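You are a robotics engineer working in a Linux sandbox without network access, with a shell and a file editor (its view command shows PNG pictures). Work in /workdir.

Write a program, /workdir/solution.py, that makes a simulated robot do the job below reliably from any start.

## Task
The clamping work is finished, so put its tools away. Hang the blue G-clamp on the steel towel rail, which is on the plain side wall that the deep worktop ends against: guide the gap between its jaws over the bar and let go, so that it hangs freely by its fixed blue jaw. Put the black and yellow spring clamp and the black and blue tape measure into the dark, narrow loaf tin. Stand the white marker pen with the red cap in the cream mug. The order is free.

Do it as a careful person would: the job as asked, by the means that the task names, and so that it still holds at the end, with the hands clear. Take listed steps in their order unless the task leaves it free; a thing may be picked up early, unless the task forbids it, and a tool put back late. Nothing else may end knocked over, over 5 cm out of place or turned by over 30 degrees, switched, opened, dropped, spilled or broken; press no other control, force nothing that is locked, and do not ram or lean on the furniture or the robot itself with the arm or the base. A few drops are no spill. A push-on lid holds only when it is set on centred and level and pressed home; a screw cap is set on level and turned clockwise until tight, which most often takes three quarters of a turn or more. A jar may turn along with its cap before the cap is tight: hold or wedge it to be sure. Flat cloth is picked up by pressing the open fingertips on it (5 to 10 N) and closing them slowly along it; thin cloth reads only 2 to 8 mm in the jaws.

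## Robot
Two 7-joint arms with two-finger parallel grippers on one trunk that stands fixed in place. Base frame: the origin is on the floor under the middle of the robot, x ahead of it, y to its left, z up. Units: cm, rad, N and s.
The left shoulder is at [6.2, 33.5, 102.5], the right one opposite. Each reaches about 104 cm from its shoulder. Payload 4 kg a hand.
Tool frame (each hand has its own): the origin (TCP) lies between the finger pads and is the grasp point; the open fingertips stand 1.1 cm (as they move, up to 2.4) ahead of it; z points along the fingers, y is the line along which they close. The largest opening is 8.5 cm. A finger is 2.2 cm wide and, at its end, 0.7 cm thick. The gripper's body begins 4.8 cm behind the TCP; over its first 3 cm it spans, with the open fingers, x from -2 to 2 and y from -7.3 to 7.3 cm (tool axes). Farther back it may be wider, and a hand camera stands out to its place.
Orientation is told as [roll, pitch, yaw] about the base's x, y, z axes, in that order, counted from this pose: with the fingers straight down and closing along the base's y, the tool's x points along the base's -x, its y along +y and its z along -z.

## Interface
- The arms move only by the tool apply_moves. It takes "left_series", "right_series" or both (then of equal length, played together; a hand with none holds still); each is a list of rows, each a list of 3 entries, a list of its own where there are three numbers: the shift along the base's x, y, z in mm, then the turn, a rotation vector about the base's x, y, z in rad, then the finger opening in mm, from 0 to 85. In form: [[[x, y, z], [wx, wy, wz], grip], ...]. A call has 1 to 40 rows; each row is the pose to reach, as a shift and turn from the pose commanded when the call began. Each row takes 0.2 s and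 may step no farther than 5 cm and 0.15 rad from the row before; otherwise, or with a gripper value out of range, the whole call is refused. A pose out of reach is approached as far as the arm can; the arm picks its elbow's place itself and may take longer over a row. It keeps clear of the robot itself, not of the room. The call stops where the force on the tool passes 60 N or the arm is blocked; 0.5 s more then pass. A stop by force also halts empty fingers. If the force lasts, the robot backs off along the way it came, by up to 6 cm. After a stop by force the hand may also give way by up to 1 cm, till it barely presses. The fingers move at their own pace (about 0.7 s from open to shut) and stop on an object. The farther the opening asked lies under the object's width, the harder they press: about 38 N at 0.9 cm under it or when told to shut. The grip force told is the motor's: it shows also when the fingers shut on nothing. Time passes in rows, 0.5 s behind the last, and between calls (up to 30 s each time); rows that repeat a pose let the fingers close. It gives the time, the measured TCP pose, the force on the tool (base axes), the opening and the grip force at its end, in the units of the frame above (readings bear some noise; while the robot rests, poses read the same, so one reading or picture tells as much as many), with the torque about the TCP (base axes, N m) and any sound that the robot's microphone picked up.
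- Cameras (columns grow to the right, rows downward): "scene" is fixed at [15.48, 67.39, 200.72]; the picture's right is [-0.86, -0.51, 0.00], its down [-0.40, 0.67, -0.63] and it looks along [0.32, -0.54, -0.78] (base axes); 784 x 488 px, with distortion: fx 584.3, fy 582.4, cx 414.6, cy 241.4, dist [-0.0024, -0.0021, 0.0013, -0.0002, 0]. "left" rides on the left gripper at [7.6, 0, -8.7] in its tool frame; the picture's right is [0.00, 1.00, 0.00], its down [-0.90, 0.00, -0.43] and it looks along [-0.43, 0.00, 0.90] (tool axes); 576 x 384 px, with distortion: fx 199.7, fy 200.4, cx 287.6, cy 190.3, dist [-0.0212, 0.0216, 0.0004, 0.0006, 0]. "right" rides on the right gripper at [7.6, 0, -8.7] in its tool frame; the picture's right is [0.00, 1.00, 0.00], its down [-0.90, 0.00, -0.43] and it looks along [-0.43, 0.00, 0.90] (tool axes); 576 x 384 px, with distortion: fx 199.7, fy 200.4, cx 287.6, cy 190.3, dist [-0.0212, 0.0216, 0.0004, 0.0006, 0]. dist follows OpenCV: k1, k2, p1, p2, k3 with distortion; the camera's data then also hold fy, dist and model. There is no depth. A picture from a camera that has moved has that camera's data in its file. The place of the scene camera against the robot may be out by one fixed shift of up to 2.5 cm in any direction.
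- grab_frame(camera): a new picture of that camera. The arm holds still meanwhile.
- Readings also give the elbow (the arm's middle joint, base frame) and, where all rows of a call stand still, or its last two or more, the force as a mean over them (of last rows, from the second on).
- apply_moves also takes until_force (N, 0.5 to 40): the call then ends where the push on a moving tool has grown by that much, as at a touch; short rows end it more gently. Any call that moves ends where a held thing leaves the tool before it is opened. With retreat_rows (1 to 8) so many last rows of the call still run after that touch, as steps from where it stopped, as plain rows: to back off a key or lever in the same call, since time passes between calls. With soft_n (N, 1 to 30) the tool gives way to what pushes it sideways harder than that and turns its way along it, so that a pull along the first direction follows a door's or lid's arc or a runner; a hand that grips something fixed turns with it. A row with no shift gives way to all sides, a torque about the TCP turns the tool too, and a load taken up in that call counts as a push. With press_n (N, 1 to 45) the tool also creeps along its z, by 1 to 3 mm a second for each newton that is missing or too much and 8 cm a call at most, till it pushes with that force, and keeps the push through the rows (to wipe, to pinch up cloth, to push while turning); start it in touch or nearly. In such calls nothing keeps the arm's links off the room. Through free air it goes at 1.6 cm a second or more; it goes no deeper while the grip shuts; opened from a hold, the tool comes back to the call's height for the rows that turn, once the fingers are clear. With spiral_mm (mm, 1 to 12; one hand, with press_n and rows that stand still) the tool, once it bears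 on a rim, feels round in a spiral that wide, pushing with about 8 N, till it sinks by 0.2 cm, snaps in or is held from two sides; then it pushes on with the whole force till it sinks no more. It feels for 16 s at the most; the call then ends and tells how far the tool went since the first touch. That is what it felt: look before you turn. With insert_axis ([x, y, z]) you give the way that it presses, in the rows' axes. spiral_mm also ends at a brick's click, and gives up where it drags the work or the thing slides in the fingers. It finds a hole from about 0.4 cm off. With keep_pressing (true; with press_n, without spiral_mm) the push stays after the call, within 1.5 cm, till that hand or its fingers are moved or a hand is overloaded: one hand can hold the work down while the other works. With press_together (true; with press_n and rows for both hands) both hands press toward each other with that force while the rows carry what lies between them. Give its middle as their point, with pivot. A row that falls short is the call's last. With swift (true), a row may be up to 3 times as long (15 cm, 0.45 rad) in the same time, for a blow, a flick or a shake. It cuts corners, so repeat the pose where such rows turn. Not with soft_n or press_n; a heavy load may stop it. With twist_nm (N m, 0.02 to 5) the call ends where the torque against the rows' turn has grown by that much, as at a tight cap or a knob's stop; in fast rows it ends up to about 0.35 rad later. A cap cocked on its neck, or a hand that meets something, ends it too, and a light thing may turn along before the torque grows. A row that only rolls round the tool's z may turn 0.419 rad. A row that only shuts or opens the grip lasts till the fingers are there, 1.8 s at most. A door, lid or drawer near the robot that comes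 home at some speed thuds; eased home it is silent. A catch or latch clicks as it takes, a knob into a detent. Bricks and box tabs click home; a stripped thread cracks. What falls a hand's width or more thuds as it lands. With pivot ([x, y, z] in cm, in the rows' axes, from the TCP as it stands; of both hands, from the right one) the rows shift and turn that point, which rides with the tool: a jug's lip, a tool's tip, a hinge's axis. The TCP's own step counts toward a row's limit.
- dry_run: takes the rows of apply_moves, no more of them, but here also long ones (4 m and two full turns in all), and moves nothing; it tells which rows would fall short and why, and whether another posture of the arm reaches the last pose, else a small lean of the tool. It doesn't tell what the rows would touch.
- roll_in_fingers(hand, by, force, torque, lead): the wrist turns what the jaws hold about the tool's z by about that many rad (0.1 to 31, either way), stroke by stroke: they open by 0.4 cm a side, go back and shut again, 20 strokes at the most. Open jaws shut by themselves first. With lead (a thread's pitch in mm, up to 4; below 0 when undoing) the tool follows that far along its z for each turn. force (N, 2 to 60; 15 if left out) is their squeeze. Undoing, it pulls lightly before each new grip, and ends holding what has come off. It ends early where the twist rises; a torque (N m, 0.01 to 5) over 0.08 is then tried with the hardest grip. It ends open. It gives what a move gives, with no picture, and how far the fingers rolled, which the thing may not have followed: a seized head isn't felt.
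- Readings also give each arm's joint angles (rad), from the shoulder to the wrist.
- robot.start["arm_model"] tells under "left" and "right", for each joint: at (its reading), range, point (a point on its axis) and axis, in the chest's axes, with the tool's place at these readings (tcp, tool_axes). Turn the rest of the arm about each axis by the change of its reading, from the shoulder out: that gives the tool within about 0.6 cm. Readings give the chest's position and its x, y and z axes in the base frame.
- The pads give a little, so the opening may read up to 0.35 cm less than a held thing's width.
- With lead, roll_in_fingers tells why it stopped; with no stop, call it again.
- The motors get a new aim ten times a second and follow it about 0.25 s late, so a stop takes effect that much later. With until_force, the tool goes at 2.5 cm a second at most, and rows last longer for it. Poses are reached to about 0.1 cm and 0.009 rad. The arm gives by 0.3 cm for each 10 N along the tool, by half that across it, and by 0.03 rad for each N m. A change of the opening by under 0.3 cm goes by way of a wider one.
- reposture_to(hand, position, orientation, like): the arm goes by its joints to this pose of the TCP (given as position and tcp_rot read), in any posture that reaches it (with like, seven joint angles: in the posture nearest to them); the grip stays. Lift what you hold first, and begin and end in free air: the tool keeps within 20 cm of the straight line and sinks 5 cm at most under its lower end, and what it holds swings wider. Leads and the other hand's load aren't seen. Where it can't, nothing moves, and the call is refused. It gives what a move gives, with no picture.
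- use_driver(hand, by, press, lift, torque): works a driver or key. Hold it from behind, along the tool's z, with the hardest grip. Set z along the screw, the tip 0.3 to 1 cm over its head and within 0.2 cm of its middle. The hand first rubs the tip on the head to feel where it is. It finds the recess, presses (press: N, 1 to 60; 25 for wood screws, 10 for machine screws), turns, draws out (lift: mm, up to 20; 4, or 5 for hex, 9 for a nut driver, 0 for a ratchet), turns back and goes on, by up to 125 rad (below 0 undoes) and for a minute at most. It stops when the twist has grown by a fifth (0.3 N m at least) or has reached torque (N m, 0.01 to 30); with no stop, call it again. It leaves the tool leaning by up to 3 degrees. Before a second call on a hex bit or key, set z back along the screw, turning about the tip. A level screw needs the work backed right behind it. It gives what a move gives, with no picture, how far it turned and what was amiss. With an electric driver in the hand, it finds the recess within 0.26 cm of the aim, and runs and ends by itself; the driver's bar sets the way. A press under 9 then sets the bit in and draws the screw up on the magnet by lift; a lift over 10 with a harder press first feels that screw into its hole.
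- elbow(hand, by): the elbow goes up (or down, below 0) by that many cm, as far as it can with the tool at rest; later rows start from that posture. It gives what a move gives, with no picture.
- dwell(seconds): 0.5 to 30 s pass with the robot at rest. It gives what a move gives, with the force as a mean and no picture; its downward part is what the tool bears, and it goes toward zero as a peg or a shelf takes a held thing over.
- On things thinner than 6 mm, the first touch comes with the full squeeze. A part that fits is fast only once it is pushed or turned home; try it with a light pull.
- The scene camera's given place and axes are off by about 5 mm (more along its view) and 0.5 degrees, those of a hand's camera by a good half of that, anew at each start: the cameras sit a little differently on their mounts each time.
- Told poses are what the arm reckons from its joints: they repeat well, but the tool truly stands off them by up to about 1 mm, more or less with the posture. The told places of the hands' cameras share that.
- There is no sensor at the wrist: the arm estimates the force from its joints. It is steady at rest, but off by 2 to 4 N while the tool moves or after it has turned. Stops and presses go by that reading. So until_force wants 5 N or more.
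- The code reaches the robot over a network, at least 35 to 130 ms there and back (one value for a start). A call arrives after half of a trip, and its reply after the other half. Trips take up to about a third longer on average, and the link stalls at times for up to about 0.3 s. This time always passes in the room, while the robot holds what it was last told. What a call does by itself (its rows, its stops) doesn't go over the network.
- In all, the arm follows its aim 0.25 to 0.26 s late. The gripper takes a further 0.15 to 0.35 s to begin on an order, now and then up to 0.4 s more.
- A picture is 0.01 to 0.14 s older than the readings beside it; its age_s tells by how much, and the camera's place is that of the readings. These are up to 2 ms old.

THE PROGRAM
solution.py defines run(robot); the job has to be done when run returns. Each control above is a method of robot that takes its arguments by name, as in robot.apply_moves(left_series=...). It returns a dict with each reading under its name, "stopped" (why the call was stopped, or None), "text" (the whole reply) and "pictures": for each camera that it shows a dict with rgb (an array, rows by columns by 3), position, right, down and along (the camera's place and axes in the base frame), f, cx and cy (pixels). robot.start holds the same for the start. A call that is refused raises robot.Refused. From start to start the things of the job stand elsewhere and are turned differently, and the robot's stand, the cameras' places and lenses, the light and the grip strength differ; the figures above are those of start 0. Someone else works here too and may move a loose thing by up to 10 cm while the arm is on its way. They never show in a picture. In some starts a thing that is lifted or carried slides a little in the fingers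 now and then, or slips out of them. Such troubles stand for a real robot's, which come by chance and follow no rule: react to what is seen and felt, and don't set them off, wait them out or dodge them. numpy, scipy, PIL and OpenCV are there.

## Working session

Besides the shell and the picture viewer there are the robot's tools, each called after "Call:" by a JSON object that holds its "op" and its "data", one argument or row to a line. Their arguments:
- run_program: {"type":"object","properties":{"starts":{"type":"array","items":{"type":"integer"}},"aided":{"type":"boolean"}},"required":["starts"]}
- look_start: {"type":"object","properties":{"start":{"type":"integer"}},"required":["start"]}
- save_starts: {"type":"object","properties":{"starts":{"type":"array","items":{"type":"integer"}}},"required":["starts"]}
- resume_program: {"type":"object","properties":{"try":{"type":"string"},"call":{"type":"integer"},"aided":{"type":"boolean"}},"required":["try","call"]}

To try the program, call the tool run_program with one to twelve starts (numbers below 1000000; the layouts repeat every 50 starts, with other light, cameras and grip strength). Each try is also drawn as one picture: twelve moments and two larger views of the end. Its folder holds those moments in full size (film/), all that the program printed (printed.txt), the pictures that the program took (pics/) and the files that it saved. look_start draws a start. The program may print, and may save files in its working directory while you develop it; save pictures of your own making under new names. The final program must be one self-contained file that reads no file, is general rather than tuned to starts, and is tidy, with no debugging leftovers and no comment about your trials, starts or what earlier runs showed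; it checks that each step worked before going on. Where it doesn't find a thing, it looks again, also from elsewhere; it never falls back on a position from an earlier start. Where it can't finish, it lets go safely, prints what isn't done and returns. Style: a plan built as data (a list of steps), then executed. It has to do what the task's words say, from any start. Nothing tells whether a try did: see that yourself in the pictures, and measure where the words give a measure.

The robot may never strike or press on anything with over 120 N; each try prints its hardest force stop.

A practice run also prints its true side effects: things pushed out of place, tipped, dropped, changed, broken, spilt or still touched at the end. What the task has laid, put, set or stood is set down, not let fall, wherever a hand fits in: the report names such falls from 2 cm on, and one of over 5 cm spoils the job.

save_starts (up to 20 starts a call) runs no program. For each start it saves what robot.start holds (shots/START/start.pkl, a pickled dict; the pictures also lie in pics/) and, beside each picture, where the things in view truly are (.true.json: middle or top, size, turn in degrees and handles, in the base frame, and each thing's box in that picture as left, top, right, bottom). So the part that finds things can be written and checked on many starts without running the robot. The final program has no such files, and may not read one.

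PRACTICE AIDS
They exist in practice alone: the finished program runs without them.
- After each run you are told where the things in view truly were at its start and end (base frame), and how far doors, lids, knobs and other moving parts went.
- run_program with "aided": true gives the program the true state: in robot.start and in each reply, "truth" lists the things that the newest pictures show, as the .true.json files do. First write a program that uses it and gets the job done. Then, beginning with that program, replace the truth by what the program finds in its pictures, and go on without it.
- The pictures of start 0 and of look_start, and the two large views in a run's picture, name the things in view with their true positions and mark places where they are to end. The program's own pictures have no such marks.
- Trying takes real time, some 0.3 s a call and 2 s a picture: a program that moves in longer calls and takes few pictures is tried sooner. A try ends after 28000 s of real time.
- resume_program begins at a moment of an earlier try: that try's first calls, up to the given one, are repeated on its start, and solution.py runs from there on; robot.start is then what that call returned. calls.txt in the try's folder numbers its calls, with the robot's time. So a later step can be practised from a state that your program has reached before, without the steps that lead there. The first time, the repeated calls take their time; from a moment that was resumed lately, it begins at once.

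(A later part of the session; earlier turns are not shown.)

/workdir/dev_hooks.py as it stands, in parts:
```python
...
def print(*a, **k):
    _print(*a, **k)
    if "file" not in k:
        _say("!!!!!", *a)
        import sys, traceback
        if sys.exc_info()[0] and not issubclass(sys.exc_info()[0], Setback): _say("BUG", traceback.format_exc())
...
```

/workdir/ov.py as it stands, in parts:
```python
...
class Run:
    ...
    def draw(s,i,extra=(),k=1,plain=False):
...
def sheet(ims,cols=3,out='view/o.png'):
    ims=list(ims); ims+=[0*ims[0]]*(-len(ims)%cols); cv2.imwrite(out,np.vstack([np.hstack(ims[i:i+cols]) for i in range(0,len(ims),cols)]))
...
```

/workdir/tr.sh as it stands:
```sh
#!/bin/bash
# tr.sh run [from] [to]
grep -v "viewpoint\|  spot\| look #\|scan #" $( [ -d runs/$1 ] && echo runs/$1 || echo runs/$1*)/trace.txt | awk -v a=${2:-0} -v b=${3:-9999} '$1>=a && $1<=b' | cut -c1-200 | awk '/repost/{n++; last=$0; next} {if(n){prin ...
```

```bash
cd /workdir; grep -v "viewpoint\| look #\|scan #" runs/034_start208/trace.txt | awk '$1>=150 && $1<=290' | cut -c1-170 | sed 's/  */ /g' | grep -v repost | head -90
```

```text
 151.9 62 apply_ l (46.0 54.4 104.6 y141) w1.60/29 F [ 1. 1. -1.] 
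 153.9 62 apply_ l (46.0 54.4 101.1 y141) w1.60/29 F [-1. -1. 0.] 
 159.7 62 dwell after: stopped in row 26 (left hand): the force on the tool changed by as much as was asked; the commanded pose now lies on the row's line, as far alo
 161.1 62 apply_ l (46.2 54.4 96.5 y141) w1.60/29 F [2. 0. 0.] 
 161.1 63 spot #15r loaf tin (45.7 52.5 90.0 y135) m0.80 v0.65 o0.31 d0.62
 161.1 63 confirm #14l #15r loaf tin True
 163.2 63 apply_ l (46.2 54.4 96.5 y141) w3.60/0 F [ 2. 1. -1.] 
 166.4 63 apply_ l (43.8 54.4 113.2 y141) w3.60/0 F [ 3. 1. -2.] 
 168.1 63 apply_ l (43.8 54.5 113.1 y141) w8.47/0 F [ 3. 1. -1.] 
 173.8 64 spot #16l G-clamp (65.5 23.3 91.0 y63) m0.89 v1.00 o0.56 d0.47
 173.8 64 spot #16l mug (22.4 74.2 90.0 y163) m0.00 v0.00 o0.00 d0.70
 173.8 64 spot #16l loaf tin (45.5 52.6 90.0 y135) m0.83 v1.00 o0.47 d0.48
 173.8 64 at_home #16l spring clamp True (44.8 54.8 91.7 y128) (51.8 46.4 91.7 y-48) m0.47 v0.64 o0.18
 173.8 64 ===== True
 173.8 64 ===== put the tape measure into the loaf tin
 173.8 69 best grasp tape measure left c2.9 lean24 w3.5
 173.8 69 PICK tape measure left c2.9 lean24 w3.5 at[0.4 0. 0. ] z[ 0.41 0. -0.91] y[ 0. -1. 0.] bite1.80
 192.2 70 spot #17l tape measure (4.8 110.2 93.3 y64) m0.55 v1.00 o0.52 d0.51
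 192.2 70 spot #17l tape measure (4.9 110.2 93.3 y65) m0.51 v1.00 o0.50 d0.12
 195.7 70 apply_ l (4.6 109.6 106.7 y62) w5.47/0 F [ 3. 5. -2.] 
 199.3 70 apply_ l (3.9 108.0 99.2 y65) w5.47/0 F [-1. -2. 1.] 
 199.3 71 spot #18l tape measure (4.7 110.3 93.3 y67) m0.71 v0.99 o0.50 d0.36
 199.3 71 confirm #18l tape measure True
 203.1 71 apply_ l (4.7 110.0 94.7 y65) w5.47/0 F [-1. -2. -0.] 
 205.1 71 apply_ l (4.7 110.0 94.8 y65) w2.04/29 F [0. 0. 0.] 
 206.7 71 apply_ l (4.7 110.0 94.7 y65) w5.56/0 F [ 1. 0. -0.] 
 206.7 71 !!!!! put the tape measure into the loaf tin: the fingers shut to 2.0 cm where the tape measure should be 3.5 cm wide
 209.4 71 apply_ l (4.7 109.6 106.7 y62) w5.56/0 F [ 0. 0. -0.] 
 210.7 71 apply_ l (4.6 109.5 106.7 y62) w8.50/0 F [-1. 0. -2.] 
 210.7 76 best grasp tape measure left c3.7 lean24 w3.5
 210.7 76 PICK tape measure left c3.7 lean24 w3.5 at[0.4 0. 0. ] z[ 0.41 0. -0.91] y[ 0. -1. 0.] bite1.80
 216.5 76 apply_ l (4.8 110.0 106.7 y63) w8.50/0 F [-1. 0. 2.] 
 216.5 76 spot #19l tape measure (5.0 110.3 93.3 y66) m0.51 v1.00 o0.49 d0.22
 216.5 77 spot #19l tape measure (5.0 110.2 93.3 y65) m0.49 v1.00 o0.48 d0.10
 219.3 77 apply_ l (4.8 110.0 106.7 y63) w5.52/0 F [0. 0. 1.] 
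 222.9 77 apply_ l (4.0 108.1 99.3 y65) w5.52/0 F [-1. 1. -1.] 
 222.9 78 spot #20l tape measure (4.8 110.2 93.3 y66) m0.77 v0.99 o0.51 d0.26
 222.9 78 confirm #20l tape measure True
 226.8 78 apply_ l (4.8 110.0 94.7 y65) w5.52/0 F [ 3. -1. -1.] 
 228.5 78 apply_ l (4.9 110.0 94.7 y66) w2.04/29 F [0. 0. 2.] 
 230.1 78 apply_ l (4.9 110.1 94.7 y66) w5.56/0 F [-0. -3. -1.] 
 230.1 78 !!!!! put the tape measure into the loaf tin: the fingers shut to 2.0 cm where the tape measure should be 3.5 cm wide
 232.7 78 apply_ l (4.8 109.9 106.7 y64) w5.56/0 F [ 0. -1. -2.] 
 234.2 78 apply_ l (4.8 109.9 106.7 y64) w8.50/0 F [-0. -3. -1.] 
 234.2 82 best grasp tape measure left c4.4 lean24 w3.5
 234.2 82 PICK tape measure left c4.4 lean24 w3.5 at[0.4 0. 0. ] z[ 0.41 0. -0.91] y[-0. 1. 0.] bite1.80
 251.3 84 spot #21l tape measure (5.3 111.7 93.3 y-109) m0.64 v0.99 o0.35 d8.89
 251.3 84 spot #21l tape measure (5.3 111.6 93.3 y-112) m0.70 v0.99 o0.36 d0.32
 251.3 87 best grasp tape measure left c3.5 lean36 w3.5
 251.3 87 PICK tape measure left c3.5 lean36 w3.5 at[-0.5 -0. 0.1] z[-0.59 -0. -0.81] y[ 0. -1. -0.] bite1.73
 255.9 87 apply_ l (5.2 111.2 106.7 y-112) w8.50/0 F [-0. -6. 2.] 
 255.9 87 spot #22l tape measure (5.3 111.7 93.3 y-110) m0.66 v0.99 o0.33 d0.29
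 255.9 88 spot #22l tape measure (5.3 111.6 93.3 y-110) m0.69 v0.99 o0.32 d0.14
 258.6 88 apply_ l (5.2 111.2 106.6 y-112) w5.52/0 F [-2. -6. 2.] 
 262.6 88 apply_ l (4.1 108.4 98.6 y-109) w5.52/0 F [-0. -1. -1.] 
 262.6 88 spot #23l tape measure (-10.3 124.9 91.7 y-46) m0.14 v0.99 o0.29 d24.48
 262.6 88 confirm #23l tape measure False
 262.6 88 !!!!! put the tape measure into the loaf tin: the tape measure is no longer where it was
 265.8 88 apply_ l (5.2 111.3 106.6 y-112) w5.52/0 F [ 2. -2. -0.] 
 267.1 88 apply_ l (5.3 111.3 106.6 y-112) w8.50/0 F [ 2. -1. -1.] 
 270.6 89 spot #24l tape measure (4.6 108.9 93.3 y60) m0.52 v0.99 o0.50 d10.14
 270.6 89 spot #24l mug (22.4 73.5 90.0 y163) m0.00 v0.00 o0.00 d0.00
 270.6 90 spot #24l tape measure (4.6 108.9 93.3 y60) m0.52 v0.99 o0.50 d10.14
 270.6 90 spot #24l marker pen (6.0 69.5 90.9 y117) m0.00 v0.00 o0.00 d0.00
 270.6 94 best grasp tape measure left c3.7 lean36 w3.5
 270.6 94 PICK tape measure left c3.7 lean36 w3.5 at[0.5 0. 0.1] z[ 0.59 0. -0.81] y[-0. 1. 0.] bite1.73
 277.9 94 spot #25l tape measure (5.1 111.1 93.3 y-114) m0.63 v0.99 o0.33 d9.69
 277.9 95 spot #25l tape measure (5.1 111.1 93.3 y-114) m0.61 v0.99 o0.34 d0.03
 277.9 98 best grasp tape measure left c3.4 lean36 w3.5
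 277.9 98 PICK tape measure left c3.4 lean36 w3.5 at[-0.5 -0. 0.1] z[-0.59 -0. -0.81] y[ 0. -1. -0.] bite1.73
 283.6 98 apply_ l (4.9 110.8 106.6 y-114) w8.50/0 F [ 1. -1. -1.] 
 283.6 98 spot #26l tape measure (5.2 111.5 93.3 y-110) m0.66 v0.99 o0.34 d0.50
 283.6 99 spot #26l tape measure (5.3 111.5 93.3 y-111) m0.69 v0.99 o0.35 d0.10
 286.5 99 apply_ l (5.0 110.8 106.7 y-114) w5.52/0 F [2. 0. 2.] 
```

```bash
cd /workdir; grep -v "viewpoint\|repost\|apply_" runs/034_start208/trace.txt | awk '$1<=100' | cut -c1-220 | sed 's/  */ /g' | head -50; python ov.py 034_start208 0 1 5 6 7 8 17 18 21
```

```text
 0.0 1 ===== survey the room
 0.0 1 look #0s [101. 43. 200.]
 0.0 10 scan #0s G-(65.2 21.9 91.0 y63) mu(22.0 71.9 90.0 y-9) sp(42.9 34.0 91.2 y-44) lo(45.4 50.8 90.0 y136) ma(6.0 67.9 90.9 y119)
 0.0 11 rail #0s True (61.2 -43.5 108.5 y45) [0.77]
 30.6 11 look #1s [101. 43. 200.]
 30.6 12 scan #1s G-(65.2 21.9 91.0 y63) mu(22.0 71.9 90.0 y-9) sp(42.9 34.0 91.2 y-44) lo(45.4 50.8 90.0 y136) ma(6.0 67.9 90.9 y119)
 30.6 12 ===== True
 30.6 12 ===== locate the towel rail
 35.5 13 look #2r [ 39. -21. 137.]
 35.5 14 rail #2r True (62.1 -41.7 109.5 y45) [0.79 0.74]
 39.8 14 look #3r [ 49. -13. 113.]
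 39.8 15 rail #3r True (62.2 -41.7 109.5 y45) [0.79 0.75 0.77]
 45.6 16 look #4r [ 50. -38. 136.]
 45.6 16 rail #4r True (62.3 -40.4 109.6 y44) [0.73 0.78 0.66]
 45.6 16 ===== True
 45.6 16 ===== locate the things on the worktop
 49.1 16 look #5l [ 45. 50. 124.]
 49.1 16 spot #5l loaf tin (45.3 52.5 90.0 y134) m0.79 v1.00 o0.46 d2.11
 49.1 22 scan #5l G-(65.2 21.9 91.0 y63) mu(22.0 71.9 90.0 y-9) sp(42.9 34.0 91.2 y-44) lo(45.4 50.8 90.0 y136) ma(6.0 67.9 90.9 y119)
 49.1 23 spot #5l G-clamp (65.6 23.3 91.0 y63) m0.95 v0.29 o0.21 d1.49
 49.1 23 spot #5l mug (32.4 72.3 90.0 y-84) m0.19 v0.00 o0.00 d15.10
 49.1 23 spot #5l spring clamp (42.8 35.7 91.2 y-44) m0.87 v1.00 o0.64 d1.76
 49.1 24 spot #5l loaf tin (45.3 52.5 90.0 y134) m0.80 v1.00 o0.46 d2.11
 60.7 24 look #6l [ 65. 24. 123.]
 60.7 25 spot #6l G-clamp (65.3 23.6 91.0 y63) m0.92 v1.00 o0.59 d1.76
 60.7 30 scan #6l G-(65.2 21.9 91.0 y63) mu(22.0 71.9 90.0 y-9) sp(42.8 35.7 91.2 y-44) lo(45.3 52.5 90.0 y134) ma(6.0 67.9 90.9 y119)
 60.7 30 spot #6l G-clamp (65.3 23.6 91.0 y63) m0.92 v1.00 o0.59 d1.76
 60.7 31 spot #6l spring clamp (42.7 35.9 91.2 y-46) m0.83 v0.57 o0.34 d0.49
 60.7 31 spot #6l loaf tin (46.0 51.1 90.0 y141) m0.79 v0.04 o0.01 d2.93
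 74.0 32 look #7l [ 24. 71. 126.]
 74.0 32 spot #7l mug (22.4 73.5 90.0 y163) m0.96 v1.00 o0.55 d15.36
 74.0 35 scan #7l G-(65.3 23.6 91.0 y63) mu(22.0 71.9 90.0 y-9) sp(42.8 35.7 91.2 y-44) lo(45.3 52.5 90.0 y134) ma(6.0 67.9 90.9 y119) ta(7.0 109.3 93.3 y-61)
 74.0 36 spot #7l mug (22.4 73.5 90.0 y163) m0.96 v1.00 o0.55 d15.36
 74.0 36 spot #7l loaf tin (45.4 53.2 90.0 y132) m0.59 v0.00 o0.01 d1.21
 74.0 36 spot #7l marker pen (6.0 69.5 90.9 y117) m0.62 v0.99 o0.43 d1.74
 83.7 37 look #8l [ 6. 108. 125.]
 83.7 38 spot #8l tape measure (4.7 109.8 93.3 y63) m0.58 v0.99 o0.56 d8.07
 83.7 38 scan #8l G-(65.3 23.6 91.0 y63) mu(22.4 73.5 90.0 y163) sp(42.8 35.7 91.2 y-44) lo(45.3 52.5 90.0 y134) ma(6.0 69.5 90.9 y117) ta(7.0 109.3 93.3 y-61)
 83.7 38 spot #8l mug (22.4 73.5 90.0 y163) m0.00 v0.00 o0.00 d0.00
 83.7 38 spot #8l tape measure (4.7 109.8 93.3 y63) m0.58 v0.99 o0.56 d8.07
 83.7 38 ===== True
 83.7 38 ===== put the spring clamp into the loaf tin
 83.7 54 best grasp spring clamp left c5.1 lean16 w1.5
 83.7 54 PICK spring clamp left c5.1 lean16 w1.5 at[-2.1 -2.7 0.2] z[-0.2 -0.05 -0.98] y[ 0.22 -0.97 -0. ] bite0.65
```

View /workdir/view/o.png

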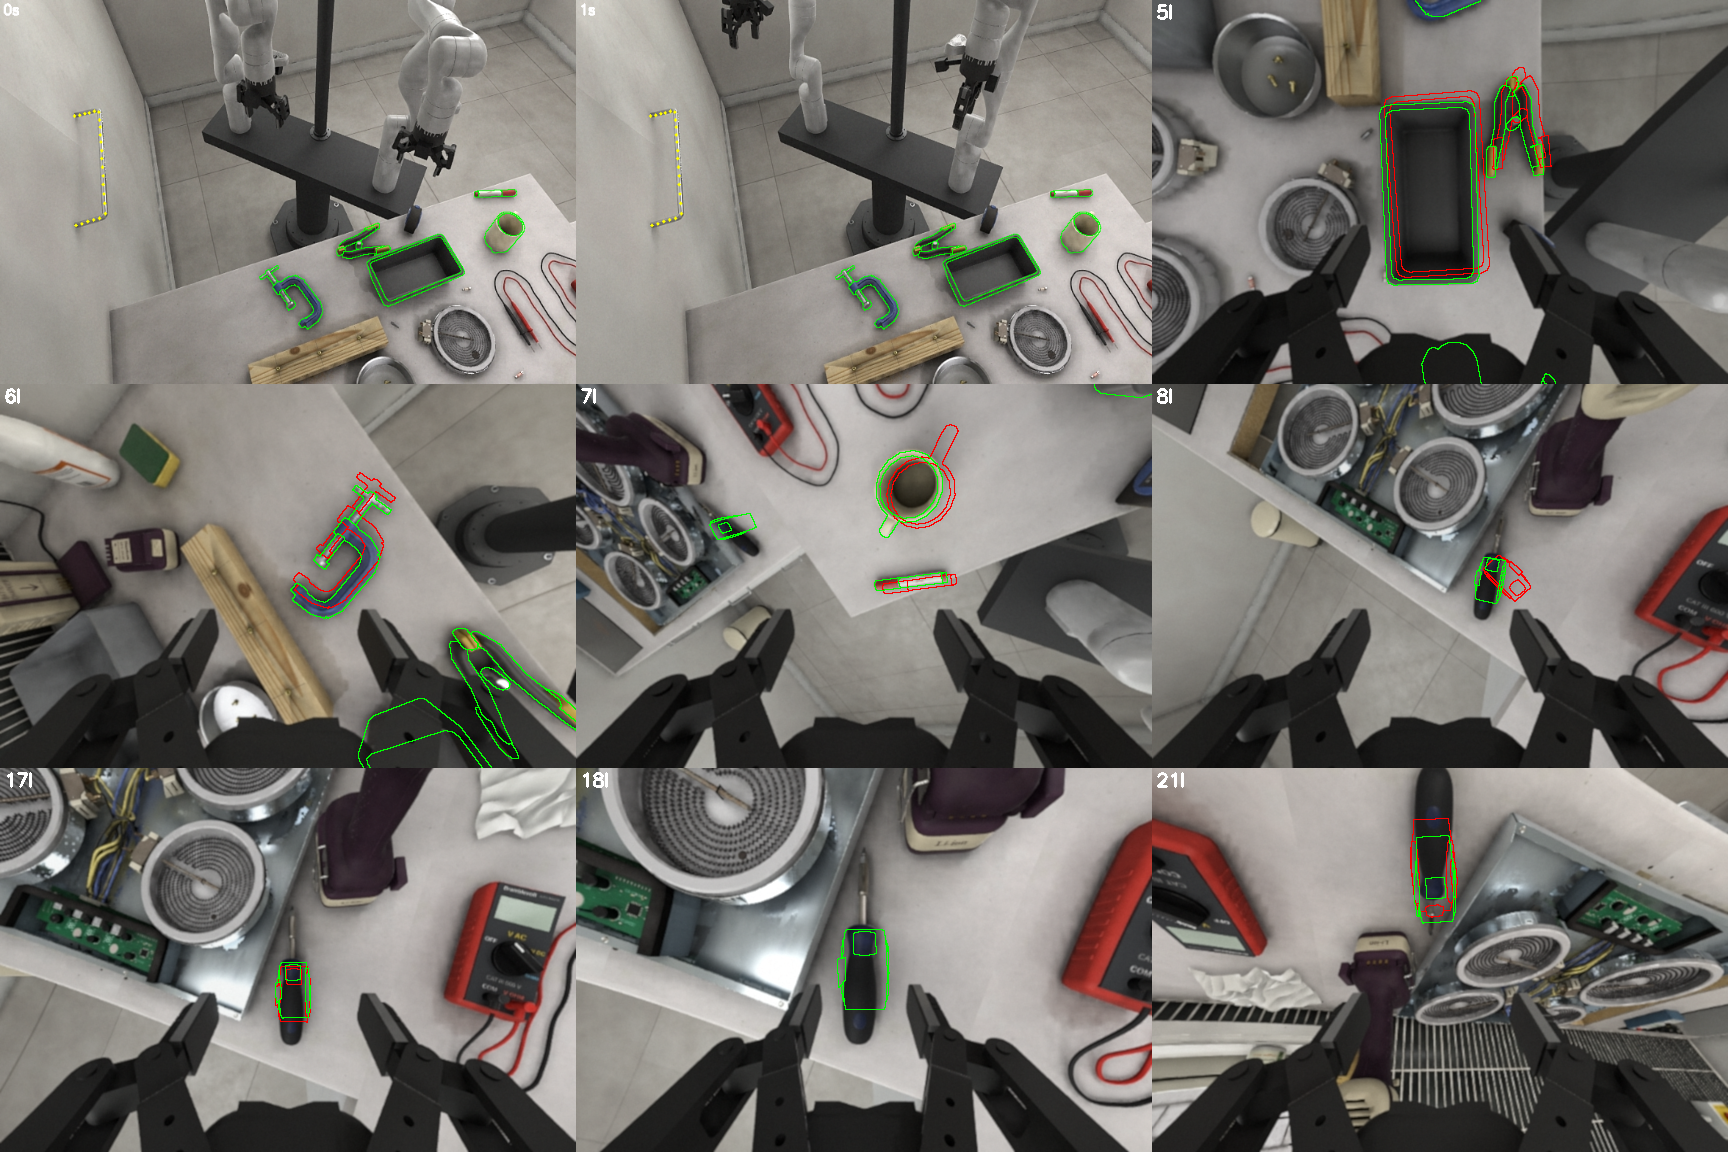

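```bash
cd /workdir; cat src/f_rig.py; sed -n 1,82p src/c_shapes.py; sed -n 100,154p src/c_shapes.py; grep -n "TRUNK" -A3 src/b_robot.py
```

```text
# ------------------------------------------------------ working the robot

@dataclass
class Load:
    """A thing in a hand, its pose in the tool's frame, and how far the fingertips reach past where they pinch it."""
    name: str
    pose: np.ndarray
    bite: float


class Dropped(Setback):
    def __init__(self, name, pose):
        super().__init__(f"the {name} left the fingers")
        self.name, self.pose = name, pose


class Rig:
    """The robot's controls and readings, in poses and centimetres."""

    def __init__(self, robot):
        self.robot, self.readings = robot, dict(robot.start)
        chest = np.array(robot.start["chest position"], float)
        self.arms = {hand: Arm(robot.start["arm_model"][hand], chest) for hand in HANDS}
        self.grips = {hand: WIDE_OPEN for hand in HANDS}
        self.loads = {}
        self.scene_shift = np.zeros(3)

    def tool(self, hand):
        pose = shift(self.readings[f"{hand}_position"])
        pose[:3, :3] = Rotation.from_euler("xyz", self.readings[f"{hand}_tcp_rot"]).as_matrix()
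        return pose @ FINGERS_DOWN

    def joints(self, hand):
        return np.array(self.readings[f"{hand}_joint angles"], float)

    def opening(self, hand):
        return float(np.clip(self.readings[f"{hand}_gripper_width"], 0, WIDE_OPEN))

    def force(self, hand):
        return np.array(self.readings[f"{hand}_ft_force"], float)

    def held(self, hand):
        return self.tool(hand) @ self.loads[hand].pose

    def weight(self, hand):
        return SHAPES[self.loads[hand].name].weight if hand in self.loads else 0.0

    def burden(self, hand):
        """Balls around a hand and what it holds, in the tool's frame."""
        load = self.loads.get(hand)
        held = [carry_balls(load.pose, SHAPES[load.name].balls)] if load else []
        return np.vstack([hand_balls(self.opening(hand))] + held)

    def cluster(self, hand):
        """The room that an arm takes up, with its hand and load."""
        return Cluster(np.vstack([self.arms[hand].balls(self.joints(hand)), carry_balls(self.tool(hand), self.burden(hand))]))

    def look(self, camera, masking_loads=False):
        """A new picture, in which the robot, and if wished what it holds, is marked as blocking the view."""
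        data = dict(self.robot.grab_frame(camera=camera)["pictures"][camera])
        if camera == "scene":
            data["position"] = data["position"] + self.scene_shift
        balls = [self.arms[hand].balls(self.joints(hand)) for hand in HANDS]
        balls += [carry_balls(self.tool(hand), hand_outline(self.opening(hand))) for hand in HANDS]
        if masking_loads:
            balls += [carry_balls(self.held(hand), SHAPES[load.name].balls + [0, 0, 0, 0.7]) for hand, load in self.loads.items()]
        return Picture(data, np.vstack(balls))

    def _call(self, control, **arguments):
        """Uses a control and tells whether it was stopped; notices a load that is gone."""
        try:
            reply = getattr(self.robot, control)(**arguments)
        except self.robot.Refused as refusal:
            raise Refusal(f"the robot refused a move ({refusal})") from refusal
        self.readings.update(reply)
        if reply["stopped"] and self.loads:
            self.readings.update(self.robot.dwell(seconds=0.8))
        for hand, load in list(self.loads.items()):
            if self.opening(hand) < 0.6:
                pose = self.held(hand)
                del self.loads[hand]
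                self.set_grip(hand, 2.0)
                raise Dropped(load.name, pose)
        return bool(reply["stopped"])

    def set_grip(self, hand, opening):
        if opening != self.grips[hand]:
            self.grips[hand] = opening
            self._call("apply_moves", **{f"{hand}_series": [[[0, 0, 0], [0, 0, 0], 10 * opening]] * 2})

    def slide(self, hand, poses, step=2.0, touch=None):
        """Moves in straight lines through the poses and tells whether a touch of so many newtons ended it."""
        start = self.tool(hand)
        way = np.concatenate([between(a, b, step, 0.08) for a, b in zip([start, *poses], poses)])
        offsets, vectors = twist(start, way)
        rows = [[(10 * offset).tolist(), vector.tolist(), 10 * self.grips[hand]] for offset, vector in zip(offsets, vectors)]
        stopped = self._call("apply_moves", **{f"{hand}_series": rows}, **({"until_force": touch} if touch else {}))
        if not (stopped and touch):
            self._expect(hand, poses[-1])
        return stopped

    def swing(self, hand, postures, end):
        """Goes by the joints through the postures, in pieces short enough to keep to the checked way."""
        arm, way = self.arms[hand], []
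        for a, b in zip(postures, postures[1:]):
            distance = apart(*arm.chain(np.array([a, b]))[2])[0]
            way += list(np.linspace(a, b, 2 + int(max(abs(b - a).max() / 1.0, distance / 30)))[1:])
        while way:
            origin, posture = self.tool(hand), self.joints(hand)
            pose = arm.chain(way[0])[2] if way[1:] else end
            try:
                if self._reposture(hand, pose, way[0]):
                    self._reposture(hand, origin, posture)
                    raise Setback(f"the {hand} arm was stopped on its way and went back")
            except Refusal:
                if abs(way[0] - posture).max() > 0.15:
                    way.insert(0, (posture + way[0]) / 2)
                    continue
                self.slide(hand, [pose])
            self._expect(hand, pose)
            del way[0]

    def _reposture(self, hand, pose, posture):
        m = pose @ FINGERS_DOWN
        angles = [np.arctan2(m[2, 1], m[2, 2]), np.arctan2(-m[2, 0], np.hypot(m[0, 0], m[1, 0])), yaw_of(m)]
        return self._call("reposture_to", hand=hand, position=pose[:3, 3].tolist(),
                          orientation=[float(angle) for angle in angles], like=posture.tolist())

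    def _expect(self, hand, pose):
        """Makes sure that a hand is at a pose, giving it a moment to settle."""
        for _ in range(3):
            distance, angle = apart(self.tool(hand), pose)
            if distance < 1.2 and angle < 0.1:
                return
            self._call("dwell", seconds=0.8)
        raise Blocked(f"the {hand} hand ended {distance:.1f} cm and {angle:.2f} rad off its aim")


# ------------------------------------------------------ the things' shapes

@dataclass
class Part:
    """A convex piece of a thing, with the names of the telling colours that it shows."""
    colour: str
    corners: np.ndarray
    box: Box


def rod(colour, start, end, width, height=None):
    """A straight piece: round if no height is given, else a bar with blunt edges."""
    start, end = np.array(start, float), np.array(end, float)
    along = unit(end - start)
    across = unit(np.cross(Z, along)) if abs(along[2]) < 0.99 else Y
    pose = shift((start + end) / 2)
    pose[:3, :3] = np.stack([along, across, np.cross(along, across)], axis=1)
    half = np.array([np.linalg.norm(end - start), width, height or width]) / 2
    angles = np.linspace(0, 2 * np.pi, 16 if width > 4 else 8, endpoint=False) + np.pi / 8
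    ring = np.stack([np.cos(angles), np.sin(angles)], axis=1)
    ring = ring / np.abs(ring).max(axis=1, keepdims=True) if height or width <= 4 else ring
    corners = np.vstack([np.c_[np.full(len(ring), side), ring] for side in (-1, 1)]) * half
    return Part(colour, carry(pose, corners), Box(pose, half, round=height is None))


def rods(colour, line, width, height):
    """Bars along a polyline in the plane z = 0, lapping a little so that bends stay closed."""
    line = np.c_[line, np.zeros(len(line))]
    return [rod(colour, a - 0.2 * unit(b - a), b + 0.2 * unit(b - a), width, height) for a, b in zip(line, line[1:])]


def block(colour, corners):
    corners = np.array(corners, float)
    low, high = corners.min(axis=0), corners.max(axis=0)
    return Part(colour, corners, Box(shift((low + high) / 2), (high - low) / 2))


@dataclass
class Site:
    """Where a thing can be pinched; bite is how far the fingertips should reach past the point."""
    point: tuple
    closing: tuple
    width: float
    bite: float
    cost: float = 0.0


@dataclass
class Shape:
    """A thing's parts, the colour to seek it by, the attitudes it can rest in and its pinch sites."""
    parts: list
    key: str
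    rests: list
    sites: list = field(default_factory=list)
    walls: list = field(default_factory=list)
    weight: float = 1.0
    balance: tuple = (0, 0, 0)
    symmetric: bool = False

    def __post_init__(self):
        self.corners = np.vstack([part.corners for part in self.parts])
        self.spans = np.cumsum([0] + [len(part.corners) for part in self.parts])
        self.middles = np.array([part.box.pose[:3, 3] for part in self.parts])
        self.colours = sorted({colour for part in self.parts for colour in part.colour.split()})
        self.paints = [[float(colour in part.colour.split()) for colour in self.colours] for part in self.parts]
        self.centre = (self.corners.min(axis=0) + self.corners.max(axis=0)) / 2
        self.radius = np.linalg.norm(self.corners - self.centre, axis=1).max()
        points = np.vstack([self.corners, self.middles] + [(part.corners + middle) / 2 for part, middle in zip(self.parts, self.middles)])
        spread = np.unique(np.round(points / 2.2), axis=0, return_index=True)[1]
        self.balls = np.c_[points[spread], np.full(len(spread), 0.8)]

    def solids(self, pose):
        return [box.at(pose) for box in self.walls or [part.box for part in self.parts]]


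def displacement(shape, start, end):
    """How far the farthest-moved corner of a thing goes between two poses."""
    ends = [end, end @ turn(Z, np.pi)] if shape.symmetric else [end]
    return min(np.linalg.norm(carry(each, shape.corners) - carry(start, shape.corners), axis=1).max() for each in ends)

    for side in (-1, 1):
        parts += rods("dark", np.array([(-3.4, 3.0), (0, 2.2), (4.2, 2.0), (6.0, 1.2)]) * [1, side], 1.45, 1.9)
        parts += [rod("yellow", (-7.7, 3.9 * side, 0), (-3.1, 3.6 * side, 0), 1.15, 2.1),
                  rod("dark", (-6.3, 3.35 * side, 0), (-3.4, 2.7 * side, 0), 0.7, 1.7)]
    sites = [Site((x, side * y, 0), unit((0.23 * side, 1, 0)), 1.5, 1.1, cost)
             for side in (-1, 1) for x, y, cost in ((-2.1, 2.7, 0.0), (-5.2, 3.5, 3.5))]
    return Shape(parts, "yellow", [shift(0, 0, 1.25)], sites + [Site((1, 0, 0), Y, 5.95, 1.1, 0.3)])


def tape_shape():
    """It stands on its flat side; y is the axis of its spool."""
    arc = np.linspace(0, np.pi, 9)
    outline = list(zip(3.3 * np.cos(arc) - 0.1, 3.2 * np.sin(arc) + 0.1)) + [(-3.4, -3.2), (3.3, -3.2)]
    parts = [block("dark", [(x, y, z) for x, z in outline for y in (-1.5, 1.5)]),
             rod("blue", (-0.2, -1.7, 0.1), (-0.2, -1.5, 0.1), 5.2), rod("blue", (-0.2, 1.5, 0.1), (-0.2, 1.7, 0.1), 5.2),
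             rod("blue", (1.3, 0, 3.2), (2.6, 0, 2.4), 1.5, 0.6),
             rod("", (-2.1, -1.8, 0.1), (1.7, -1.8, 0.1), 0.1, 2.3), rod("", (-1.2, 1.9, 0.4), (0.8, 1.9, 0.4), 0.1, 4.4)]
    lying = [shift(0, 0, 1.7) @ turn(X, side * np.pi / 2) for side in (-1, 1)]
    sites = [Site((0, 0, 0.8), Y, 3.5, 1.7), Site((0, 0, -0.8), X, 7.1, 1.2, 1.8), Site((0, 0, 0), Z, 6.7, 1.2, 1.2)]
    return Shape(parts, "blue", [shift(0, 0, 3.3)] + lying, sites, weight=2.0)


def marker_shape():
    """x runs from the foot to the cap."""
    parts = [rod("red", (1.9, 0, 0), (6.6, 0, 0), 1.7), rod("red red-dot", (-6.75, 0, 0), (-6.1, 0, 0), 1.4)]
    parts += [rod("white", (x, 0, 0), (x + 2.6, 0, 0), 1.6) for x in (-6.1, -3.5, -0.9)]
    sites = [Site((x, 0, 0), Y, 1.8, 1.0, cost) for x, cost in ((4.6, 0.0), (3.6, 0.1), (-4.6, 0.2))]
    return Shape(parts, "red", [shift(0, 0, 0.9)], sites, weight=0.3)


def tin_shape():
    """x runs along the tin; the origin is on the worktop."""
    def outline(x, y, z):
        return [(sx * (x - a), sy * (y - b), z) for sx in (-1, 1) for sy in (-1, 1) for a, b in ((0, 1), (0.3, 0.3), (1, 0))]

    parts = [block("dark", outline(10.7, 4.8, 0) + outline(12.35, 6.4, 6.9)), block("dark hollow", outline(11.6, 5.65, 7))]
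    walls = [Box(shift(0, 0, -0.8), (11, 5, 0.2))]
    for yaw, out, half in ((0, 11.6, 6.4), (1, 5.65, 12.35), (2, 11.6, 6.4), (3, 5.65, 12.35)):
        side = turn(Z, yaw * np.pi / 2)
        walls += [Box(side @ shift(out - 0.4, 0, 3.5) @ turn(Y, 0.16), (0.15, half, 3.5)),
                  Box(side @ shift(out + 0.38, 0, 6.7), (0.38, half, 0.3))]
    return Shape(parts, "dark", [np.eye(4)], walls=walls, symmetric=True)


def mug_shape():
    """x points to the handle; the origin is on the worktop."""
    handle = [(3.8, 0, 8.0), (6.3, 0, 7.9), (7.2, 0, 6.2), (6.3, 0, 3.6), (3.8, 0, 2.4)]
    parts = [rod("cream", (0, 0, 0.2), (0, 0, 9.5), 7.8), rod("cream shaded", (0, 0, 9.4), (0, 0, 9.5), 6.8)]
    return Shape(parts + [rod("cream", a, b, 1.4, 0.9) for a, b in zip(handle, handle[1:])], "cream", [np.eye(4)])


G_CLAMP, SPRING_CLAMP, TAPE, MARKER, TIN, MUG = (
    "G-clamp", "spring clamp", "tape measure", "marker pen", "loaf tin", "mug")
SHAPES = {G_CLAMP: g_clamp_shape(), SPRING_CLAMP: spring_clamp_shape(), TAPE: tape_shape(),
          MARKER: marker_shape(), TIN: tin_shape(), MUG: mug_shape()}
11:TRUNK = [Box(shift(4.5, 0, 71), (13, 47, 3)), Box(shift(-4, 0, 112), (3, 3, 40)), Box(shift(-3, 0, 155), (7, 13, 9))]
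12-WIDE_OPEN = 8.5
13-
14-
```

```bash
cd /workdir; cat > mstat.py <<'EOF'
import glob,re,collections,numpy as np,sys
S=collections.defaultdict(list)
for d in sorted(glob.glob('runs/02[5-9]_*')+glob.glob('runs/03*')):
    L=open(d+'/trace.txt').read().split('\n'); on=False; last={}
    for l in L:
        if '===== locate the things' in l: on=True
        elif on and '=====' in l: break
        elif on:
            m=re.search(r'spot (#\d+)\w (.*) \(.*m([\d.-]+) v([\d.]+) o([\d.-]+)',l)
            if m and float(m.group(4))>0.85: last[m.group(2)]=max(last.get(m.group(2),(0,)),(float(m.group(3)),float(m.group(5)),d[5:]))
    for n,v in last.items(): S[n].append(v)
for n,v in S.items():
    v.sort(); print(n,len(v),np.percentile([x[0] for x in v],[5,25,50,75]).round(2),v[:7])
EOF
python mstat.py
```

```text
loaf tin 66 [0.77 0.79 0.82 0.85] [(0.76, 0.43, '030_start50'), (0.76, 0.43, '034_start212'), (0.76, 0.48, '027_start25'), (0.77, 0.44, '034_start200'), (0.77, 0.47, '028_start35'), (0.78, 0.41, '034_start211'), (0.78, 0.45, '028_start37')]
tape measure 66 [0.62 0.76 0.84 0.87] [(0.57, 0.55, '032_start120'), (0.58, 0.56, '034_start208'), (0.61, 0.59, '031_start70'), (0.61, 0.66, '032_start105'), (0.63, 0.72, '034_start215'), (0.65, 0.62, '028_start37'), (0.65, 0.67, '034_start206')]
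G-clamp 66 [0.87 0.9  0.91 0.93] [(0.86, 0.5, '030_start131'), (0.87, 0.51, '031_start63'), (0.87, 0.52, '030_start63'), (0.87, 0.52, '032_start63'), (0.88, 0.54, '034_start206'), (0.89, 0.53, '028_start3'), (0.89, 0.54, '034_start209')]
mug 66 [0.93 0.94 0.95 0.96] [(0.91, 0.5, '030_start50'), (0.92, 0.49, '034_start200'), (0.92, 0.5, '028_start52'), (0.93, 0.46, '028_start24'), (0.93, 0.5, '030_start102'), (0.93, 0.5, '032_start152'), (0.93, 0.51, '028_start2')]
marker pen 66 [0.64 0.75 0.82 0.85] [(0.57, 0.43, '034_start211'), (0.62, 0.43, '034_start208'), (0.64, 0.46, '027_start10'), (0.64, 0.46, '028_start10'), (0.65, 0.47, '034_start215'), (0.69, 0.48, '028_start21'), (0.69, 0.51, '028_start37')]
spring clamp 63 [0.78 0.83 0.85 0.86] [(0.75, 0.48, '030_start67'), (0.77, 0.48, '030_start50'), (0.77, 0.52, '028_start21'), (0.78, 0.51, '028_start17'), (0.79, 0.48, '027_start36'), (0.79, 0.51, '031_start67'), (0.79, 0.53, '027_start10')]
```

```bash
cd /workdir; grep -v "viewpoint\|repost\|^  File\|^    " runs/034_start209/trace.txt | awk '$1>=160 && $1<=310' | cut -c1-200 | sed 's/  */ /g' | head -60; echo; ./tr.sh 034_start218 170 275 | grep -v "^ *File\|^ *[a-z~]" | head -70
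```

```text
 163.9 46 look #17l [ 31. 52. 124.]
 163.9 46 spot #17l tape measure (31.2 52.7 93.3 y-157) m0.71 v1.00 o0.72 d0.22
 163.9 46 scan #17l G-(71.1 20.7 91.0 y136) mu(28.0 70.4 90.0 y73) ta(31.4 52.7 93.3 y-157) lo(48.8 55.6 90.0 y135) ma(14.2 69.3 90.9 y-67) sp(47.1 57.9 91.7 y132)
 163.9 47 spot #17l mug (27.9 70.3 90.0 y77) m0.90 v0.99 o0.45 d0.54
 163.9 47 spot #17l tape measure (31.2 52.7 93.3 y-157) m0.71 v1.00 o0.72 d0.22
 163.9 48 spot #17l loaf tin (48.6 55.7 90.0 y135) m0.76 v0.42 o0.19 d0.24
 163.9 48 spot #17l marker pen (14.1 69.3 90.9 y-66) m0.76 v0.97 o0.55 d0.20
 163.9 54 best grasp tape measure left c1.9 lean0 w3.5
 163.9 54 PICK tape measure left c1.9 lean0 w3.5 at[ 0. 0. -0.1] z[ 0. 0. -1.] y[-0. 1. 0.] bite1.70
 173.8 54 look #18l [ 38. 56. 116.]
 173.8 54 spot #18l mug (27.9 70.4 90.0 y76) m0.92 v0.99 o0.48 d0.17
 173.8 55 spot #18l tape measure (31.2 52.7 93.3 y-153) m0.46 v1.00 o0.57 d0.34
 173.8 55 spot #18l loaf tin (48.6 55.8 90.0 y135) m0.79 v0.33 o0.15 d0.27
 173.8 55 spot #18l tape measure (31.2 52.6 93.3 y-152) m0.53 v1.00 o0.60 d0.18
 177.2 56 apply_ l (31.2 52.6 106.8 y22) w5.47/0 F [0. 0. 1.] 
 180.6 56 apply_ l (31.2 52.7 99.6 y27) w5.47/0 F [-0. 0. 1.] 
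 180.6 56 look #19l [ 38. 56. 108.]
 180.6 56 spot #19l tape measure (31.4 52.7 93.3 y-148) m0.32 v1.00 o0.49 d0.38
 180.6 56 confirm #19l tape measure True
 184.4 56 apply_ l (31.2 52.6 94.8 y27) w5.47/0 F [ 0. -0. -0.] 
 186.5 56 apply_ l (31.2 52.6 94.8 y27) w3.20/34 F [ 0. -0. -1.] 
 189.7 56 apply_ l (33.2 54.9 98.2 y27) w3.20/33 F [ 1. 0. -3.] 
 191.5 56 apply_ l (33.1 54.9 106.8 y27) w3.20/34 F [ 1. 0. -4.] 
 191.5 56 look #20l [ 40. 58. 116.]
 191.5 57 fit_load #20l d1.34 at[-0.2 0. 0.4] z[ 0.22 0. -0.97] y[-0. 1. -0.]
 191.5 59 PLACE loaf tin left c1.7 lean23 w3.2 (53.1 49.7 94.4 y-134)
 207.3 60 look #21l [ 57. 58. 116.]
 207.3 60 look #22r [ 54. 15. 114.]
 207.3 61 fit_load #21l #22r d3.72 at[0.1 0. 3.2] z[ 0. -0. -1.] y[-0. 1. 0.]
 207.3 61 spot #22r loaf tin (48.9 56.3 90.0 y133) m0.67 v0.90 o0.30 d1.13
 207.3 61 confirm #21l #22r loaf tin True
 207.3 62 PLACE loaf tin left c0.7 lean25 w3.2 (53.1 49.7 94.4 y-134)
 212.0 62 apply_ l (51.3 50.5 110.7 y45) w3.20/33 F [-0. -0. -3.] 
 214.2 62 apply_ l (51.2 50.5 106.7 y45) w3.20/34 F [ 1. 0. -3.] 
 216.2 62 apply_ l (51.2 50.5 103.2 y45) w3.20/33 F [ 0. -0. -1.] 
 221.1 62 dwell after: stopped in row 22 (left hand): the held thing left the tool; the commanded pose is now the measured one
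 224.0 62 apply_ l (51.2 50.6 99.5 y45) w2.00/0 F [-1. 0. -2.] 
 224.0 62 !!!!! put the tape measure into the loaf tin: the tape measure left the fingers
 226.4 62 apply_ l (51.3 50.5 110.7 y45) w2.00/0 F [-1. -0. -1.] 
 228.2 62 apply_ l (51.3 50.5 110.7 y45) w8.50/0 F [-1. 0. -1.] 
 230.6 63 look #23l [ 49. 55. 125.]
 230.6 63 spot #23l loaf tin (48.8 55.6 90.0 y135) m0.78 v0.99 o0.40 d0.05
 230.6 65 scan #23l G-(71.1 20.7 91.0 y136) mu(27.9 70.3 90.0 y77) lo(48.8 55.6 90.0 y135) ma(14.1 69.3 90.9 y-66) sp(47.1 57.9 91.7 y132) ta(54.0 49.1 93.3 y-131)
 230.6 66 spot #23l mug (27.9 70.5 90.0 y71) m0.93 v0.85 o0.41 d0.73
 230.6 66 spot #23l tape measure (54.0 49.1 93.3 y-131) m0.89 v0.62 o0.29 d0.04
 230.6 67 spot #23l loaf tin (48.8 55.6 90.0 y135) m0.79 v0.89 o0.38 d0.05
 230.6 67 best grasp tape measure None
 230.6 106 !!!!! put the tape measure into the loaf tin: zero-size array to reduction operation minimum which has no identity
 230.6 106 BUG Traceback (most recent call last):
 263.4 107 look #24l [ 54. 49. 124.]
 263.4 108 spot #24l tape measure (54.6 49.3 93.9 y-132) m0.85 v0.62 o0.27 d2.10
 263.4 108 scan #24l G-(71.1 20.7 91.0 y136) mu(27.9 70.3 90.0 y77) lo(48.8 55.6 90.0 y135) ma(14.1 69.3 90.9 y-66) sp(47.1 57.9 91.7 y132) ta(54.0 49.1 93.3 y-131)
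 263.4 108 spot #24l G-clamp (71.1 20.7 91.0 y136) m0.00 v0.00 o0.00 d0.00
 263.4 108 spot #24l mug (27.9 70.8 90.0 y72) m0.93 v0.87 o0.44 d0.87
 263.4 109 spot #24l tape measure (54.6 49.3 93.9 y-132) m0.85 v0.62 o0.27 d2.10
 263.4 109 spot #24l loaf tin (48.7 56.1 90.0 y134) m0.78 v0.90 o0.39 d0.65
 268.6 110 look #25l [ 54. 48. 124.]
 268.6 111 spot #25l tape measure (54.2 49.2 93.3 y-134) m0.76 v0.62 o0.21 d0.38
 268.6 111 scan #25l G-(71.1 20.7 91.0 y136) mu(27.9 70.3 90.0 y77) lo(48.8 55.6 90.0 y135) ma(14.1 69.3 90.9 y-66) sp(47.1 57.9 91.7 y132) ta(54.0 49.1 93.3 y-131)
 268.6 112 spot #25l G-clamp (71.1 20.8 91.0 y138) m0.90 v0.46 o0.31 d0.42

 170.7 59 mv l (47.7 56.3 112.4 y146) w8.48/0 F [0. 1. 0.] 
 174.0 59 repost l (53.5 51.4 114.4 y100) w8.48/0 F [-1. 2. 0.] x1
 174.0 61 at_home #15l spring clamp True (47.5 58.1 91.7 y129) (54.5 49.8 91.7 y-48) m0.75 v0.62 o0.18
 174.0 61 ===== True
 174.0 61 ===== put the tape measure into the loaf tin
 174.0 89 best grasp tape measure left c5.0 lean24 w3.5
 174.0 89 PICK tape measure left c5.0 lean24 w3.5 at[ 0. 0. -0.1] z[ 0. 0. -1.] y[-0. 1. 0.] bite0.84
 214.9 89 repost l (34.4 53.4 106.7 y131) w8.48/0 F [0. 2. 0.] x4
 218.2 91 mv l (34.4 53.3 106.7 y131) w5.47/0 F [0. 1. 0.] 
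 221.9 91 mv l (33.0 51.9 99.3 y131) w5.47/0 F [-1. -0. 0.] 
 221.9 92 confirm #17l tape measure True
 224.9 92 mv l (34.0 52.8 97.2 y131) w5.47/0 F [ 0. -1. 0.] stopped in row 9 (left hand): the force on the tool changed by as much as was asked; the c 
 224.9 92 !!!!! put the tape measure into the loaf tin: the left hand met something 2.7 cm before its aim
 227.1 92 mv l (34.4 53.4 106.8 y131) w5.47/0 F [ 0. 0. -1.] 
 228.7 92 mv l (34.3 53.4 106.7 y131) w8.48/0 F [ 0. 0. -1.] 
 228.7 122 best grasp tape measure left c5.9 lean24 w3.5
 228.7 122 PICK tape measure left c5.9 lean24 w3.5 at[ 0. 0. -0.1] z[ 0. 0. -1.] y[-0. 1. 0.] bite0.84
 262.2 124 mv l (34.3 53.4 106.7 y131) w5.47/0 F [ 0. -0. -1.] 
 265.8 124 mv l (33.1 52.0 99.3 y131) w5.47/0 F [0. 0. 1.] 
 265.8 124 confirm #19l tape measure True
 268.8 124 mv l (34.1 52.9 97.2 y130) w5.47/0 F [ 0. -0. 1.] stopped in row 9 (left hand): the force on the tool changed by as much as was asked; the c 
 268.8 124 !!!!! put the tape measure into the loaf tin: the left hand met something 2.6 cm before its aim
 271.1 124 mv l (34.2 53.4 106.7 y131) w5.47/0 F [-0. -1. 0.] 
 272.5 124 mv l (34.2 53.4 106.7 y131) w8.48/0 F [ 0. -1. 0.] 
 272.5 152 best grasp tape measure left c13.3 lean24 w3.5
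 272.5 169 !!!!! put the tape measure into the loaf tin: zero-size array to reduction operation minimum which has no identity
 272.5 169 BUG Traceback (most recent call last):
```

```bash
cd /workdir; grep "spot #1[6-9].* tape\|spot #2[0-4].* tape\|PICK\|best grasp\|!!!!" runs/034_start218/trace.txt | cut -c1-150 | head -40; python - <<'EOF'
from ov import *
R=Run('034_start218'); Q=Run('034_start209')
sheet([R.draw(i) for i in (16,17,19,20)]+[Q.draw(i) for i in (19,23)],3)
EOF
```

```text
  81.5  41    best grasp spring clamp left c4.9 lean12 w1.5
  81.5  41 PICK spring clamp left c4.9 lean12 w1.5 at[-2.1 -2.7 -0.1] z[ 0.2   0.05 -0.98] y[ 0.22 -0.97  0.  ] bite1.20
 174.0  89    best grasp tape measure left c5.0 lean24 w3.5
 174.0  89 PICK tape measure left c5.0 lean24 w3.5 at[ 0.   0.  -0.1] z[ 0.  0. -1.] y[-0.  1.  0.] bite0.84
 214.9  90    spot #16l tape measure (34.7 53.4 93.3 y-49) m0.80 v0.99 o0.75 d0.24
 214.9  91    spot #16l tape measure (34.7 53.5 93.3 y-48) m0.79 v0.99 o0.75 d0.12
 221.9  92    spot #17l tape measure (34.9 53.6 93.3 y-47) m0.81 v0.99 o0.69 d0.24
 224.9  92 !!!!! put the tape measure into the loaf tin: the left hand met something 2.7 cm before its aim
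 228.7 122    best grasp tape measure left c5.9 lean24 w3.5
 228.7 122 PICK tape measure left c5.9 lean24 w3.5 at[ 0.   0.  -0.1] z[ 0.  0. -1.] y[-0.  1.  0.] bite0.84
 228.7 123    spot #18l tape measure (34.8 53.5 93.3 y-49) m0.78 v0.99 o0.75 d0.23
 228.7 124    spot #18l tape measure (34.8 53.5 93.3 y-48) m0.79 v0.99 o0.74 d0.10
 265.8 124    spot #19l tape measure (34.9 53.6 93.3 y-48) m0.79 v1.00 o0.70 d0.17
 268.8 124 !!!!! put the tape measure into the loaf tin: the left hand met something 2.6 cm before its aim
 272.5 152    best grasp tape measure left c13.3 lean24 w3.5
 272.5 169 !!!!! put the tape measure into the loaf tin: zero-size array to reduction operation minimum which has no identity
 305.2 170    spot #20l tape measure (34.9 53.6 93.3 y-46) m0.64 v1.00 o0.66 d0.25
 305.2 171    spot #20l tape measure (34.9 53.6 93.3 y-46) m0.64 v1.00 o0.66 d0.25
 305.2 198    best grasp tape measure left c13.4 lean24 w3.5
 305.2 216 !!!!! put the tape measure into the loaf tin: zero-size array to reduction operation minimum which has no identity
 337.5 217    spot #21l tape measure (34.9 53.6 93.3 y-49) m0.66 v1.00 o0.66 d0.28
 337.5 217    spot #21l tape measure (34.9 53.6 93.3 y-49) m0.66 v1.00 o0.66 d0.28
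 337.5 243    best grasp tape measure left c13.3 lean24 w3.5
 337.5 260 !!!!! put the tape measure into the loaf tin: zero-size array to reduction operation minimum which has no identity
 337.5 262    best grasp marker pen left c1.3 lean24 w1.8
 337.5 262 PICK marker pen left c1.3 lean24 w1.8 at[4.8 0.  0.4] z[-0.41 -0.   -0.91] y[-0.  1.  0.] bite0.75
 433.6 281    best grasp G-clamp left c16.4 lean0 w7.7
 494.1 299    best grasp G-clamp right c9.0 lean34 w2.3
 494.1 299 PICK G-clamp right c9.0 lean34 w2.3 at[-3.6  0.3  0.3] z[ 0.   -0.41 -0.91] y[-1. -0.  0.] bite0.77
 604.7 332    best grasp tape measure left c13.1 lean24 w3.5
 678.4 362    best grasp tape measure left c3.5 lean36 w3.5
 678.4 362 PICK tape measure left c3.5 lean36 w3.5 at[0.5 0.  0.1] z[ 0.59  0.   -0.81] y[-0.  1.  0.] bite1.73
 696.8 374    best grasp tape measure left c3.4 lean36 w3.5
 696.8 374 PICK tape measure left c3.4 lean36 w3.5 at[0.5 0.  0.1] z[ 0.59  0.   -0.81] y[-0.  1.  0.] bite1.73
 714.5 385    best grasp tape measure left c3.5 lean36 w3.5
 714.5 385 PICK tape measure left c3.5 lean36 w3.5 at[0.5 0.  0.1] z[ 0.59  0.   -0.81] y[-0.  1.  0.] bite1.73
 810.5 399 !!!!! All the tools are put away.
```

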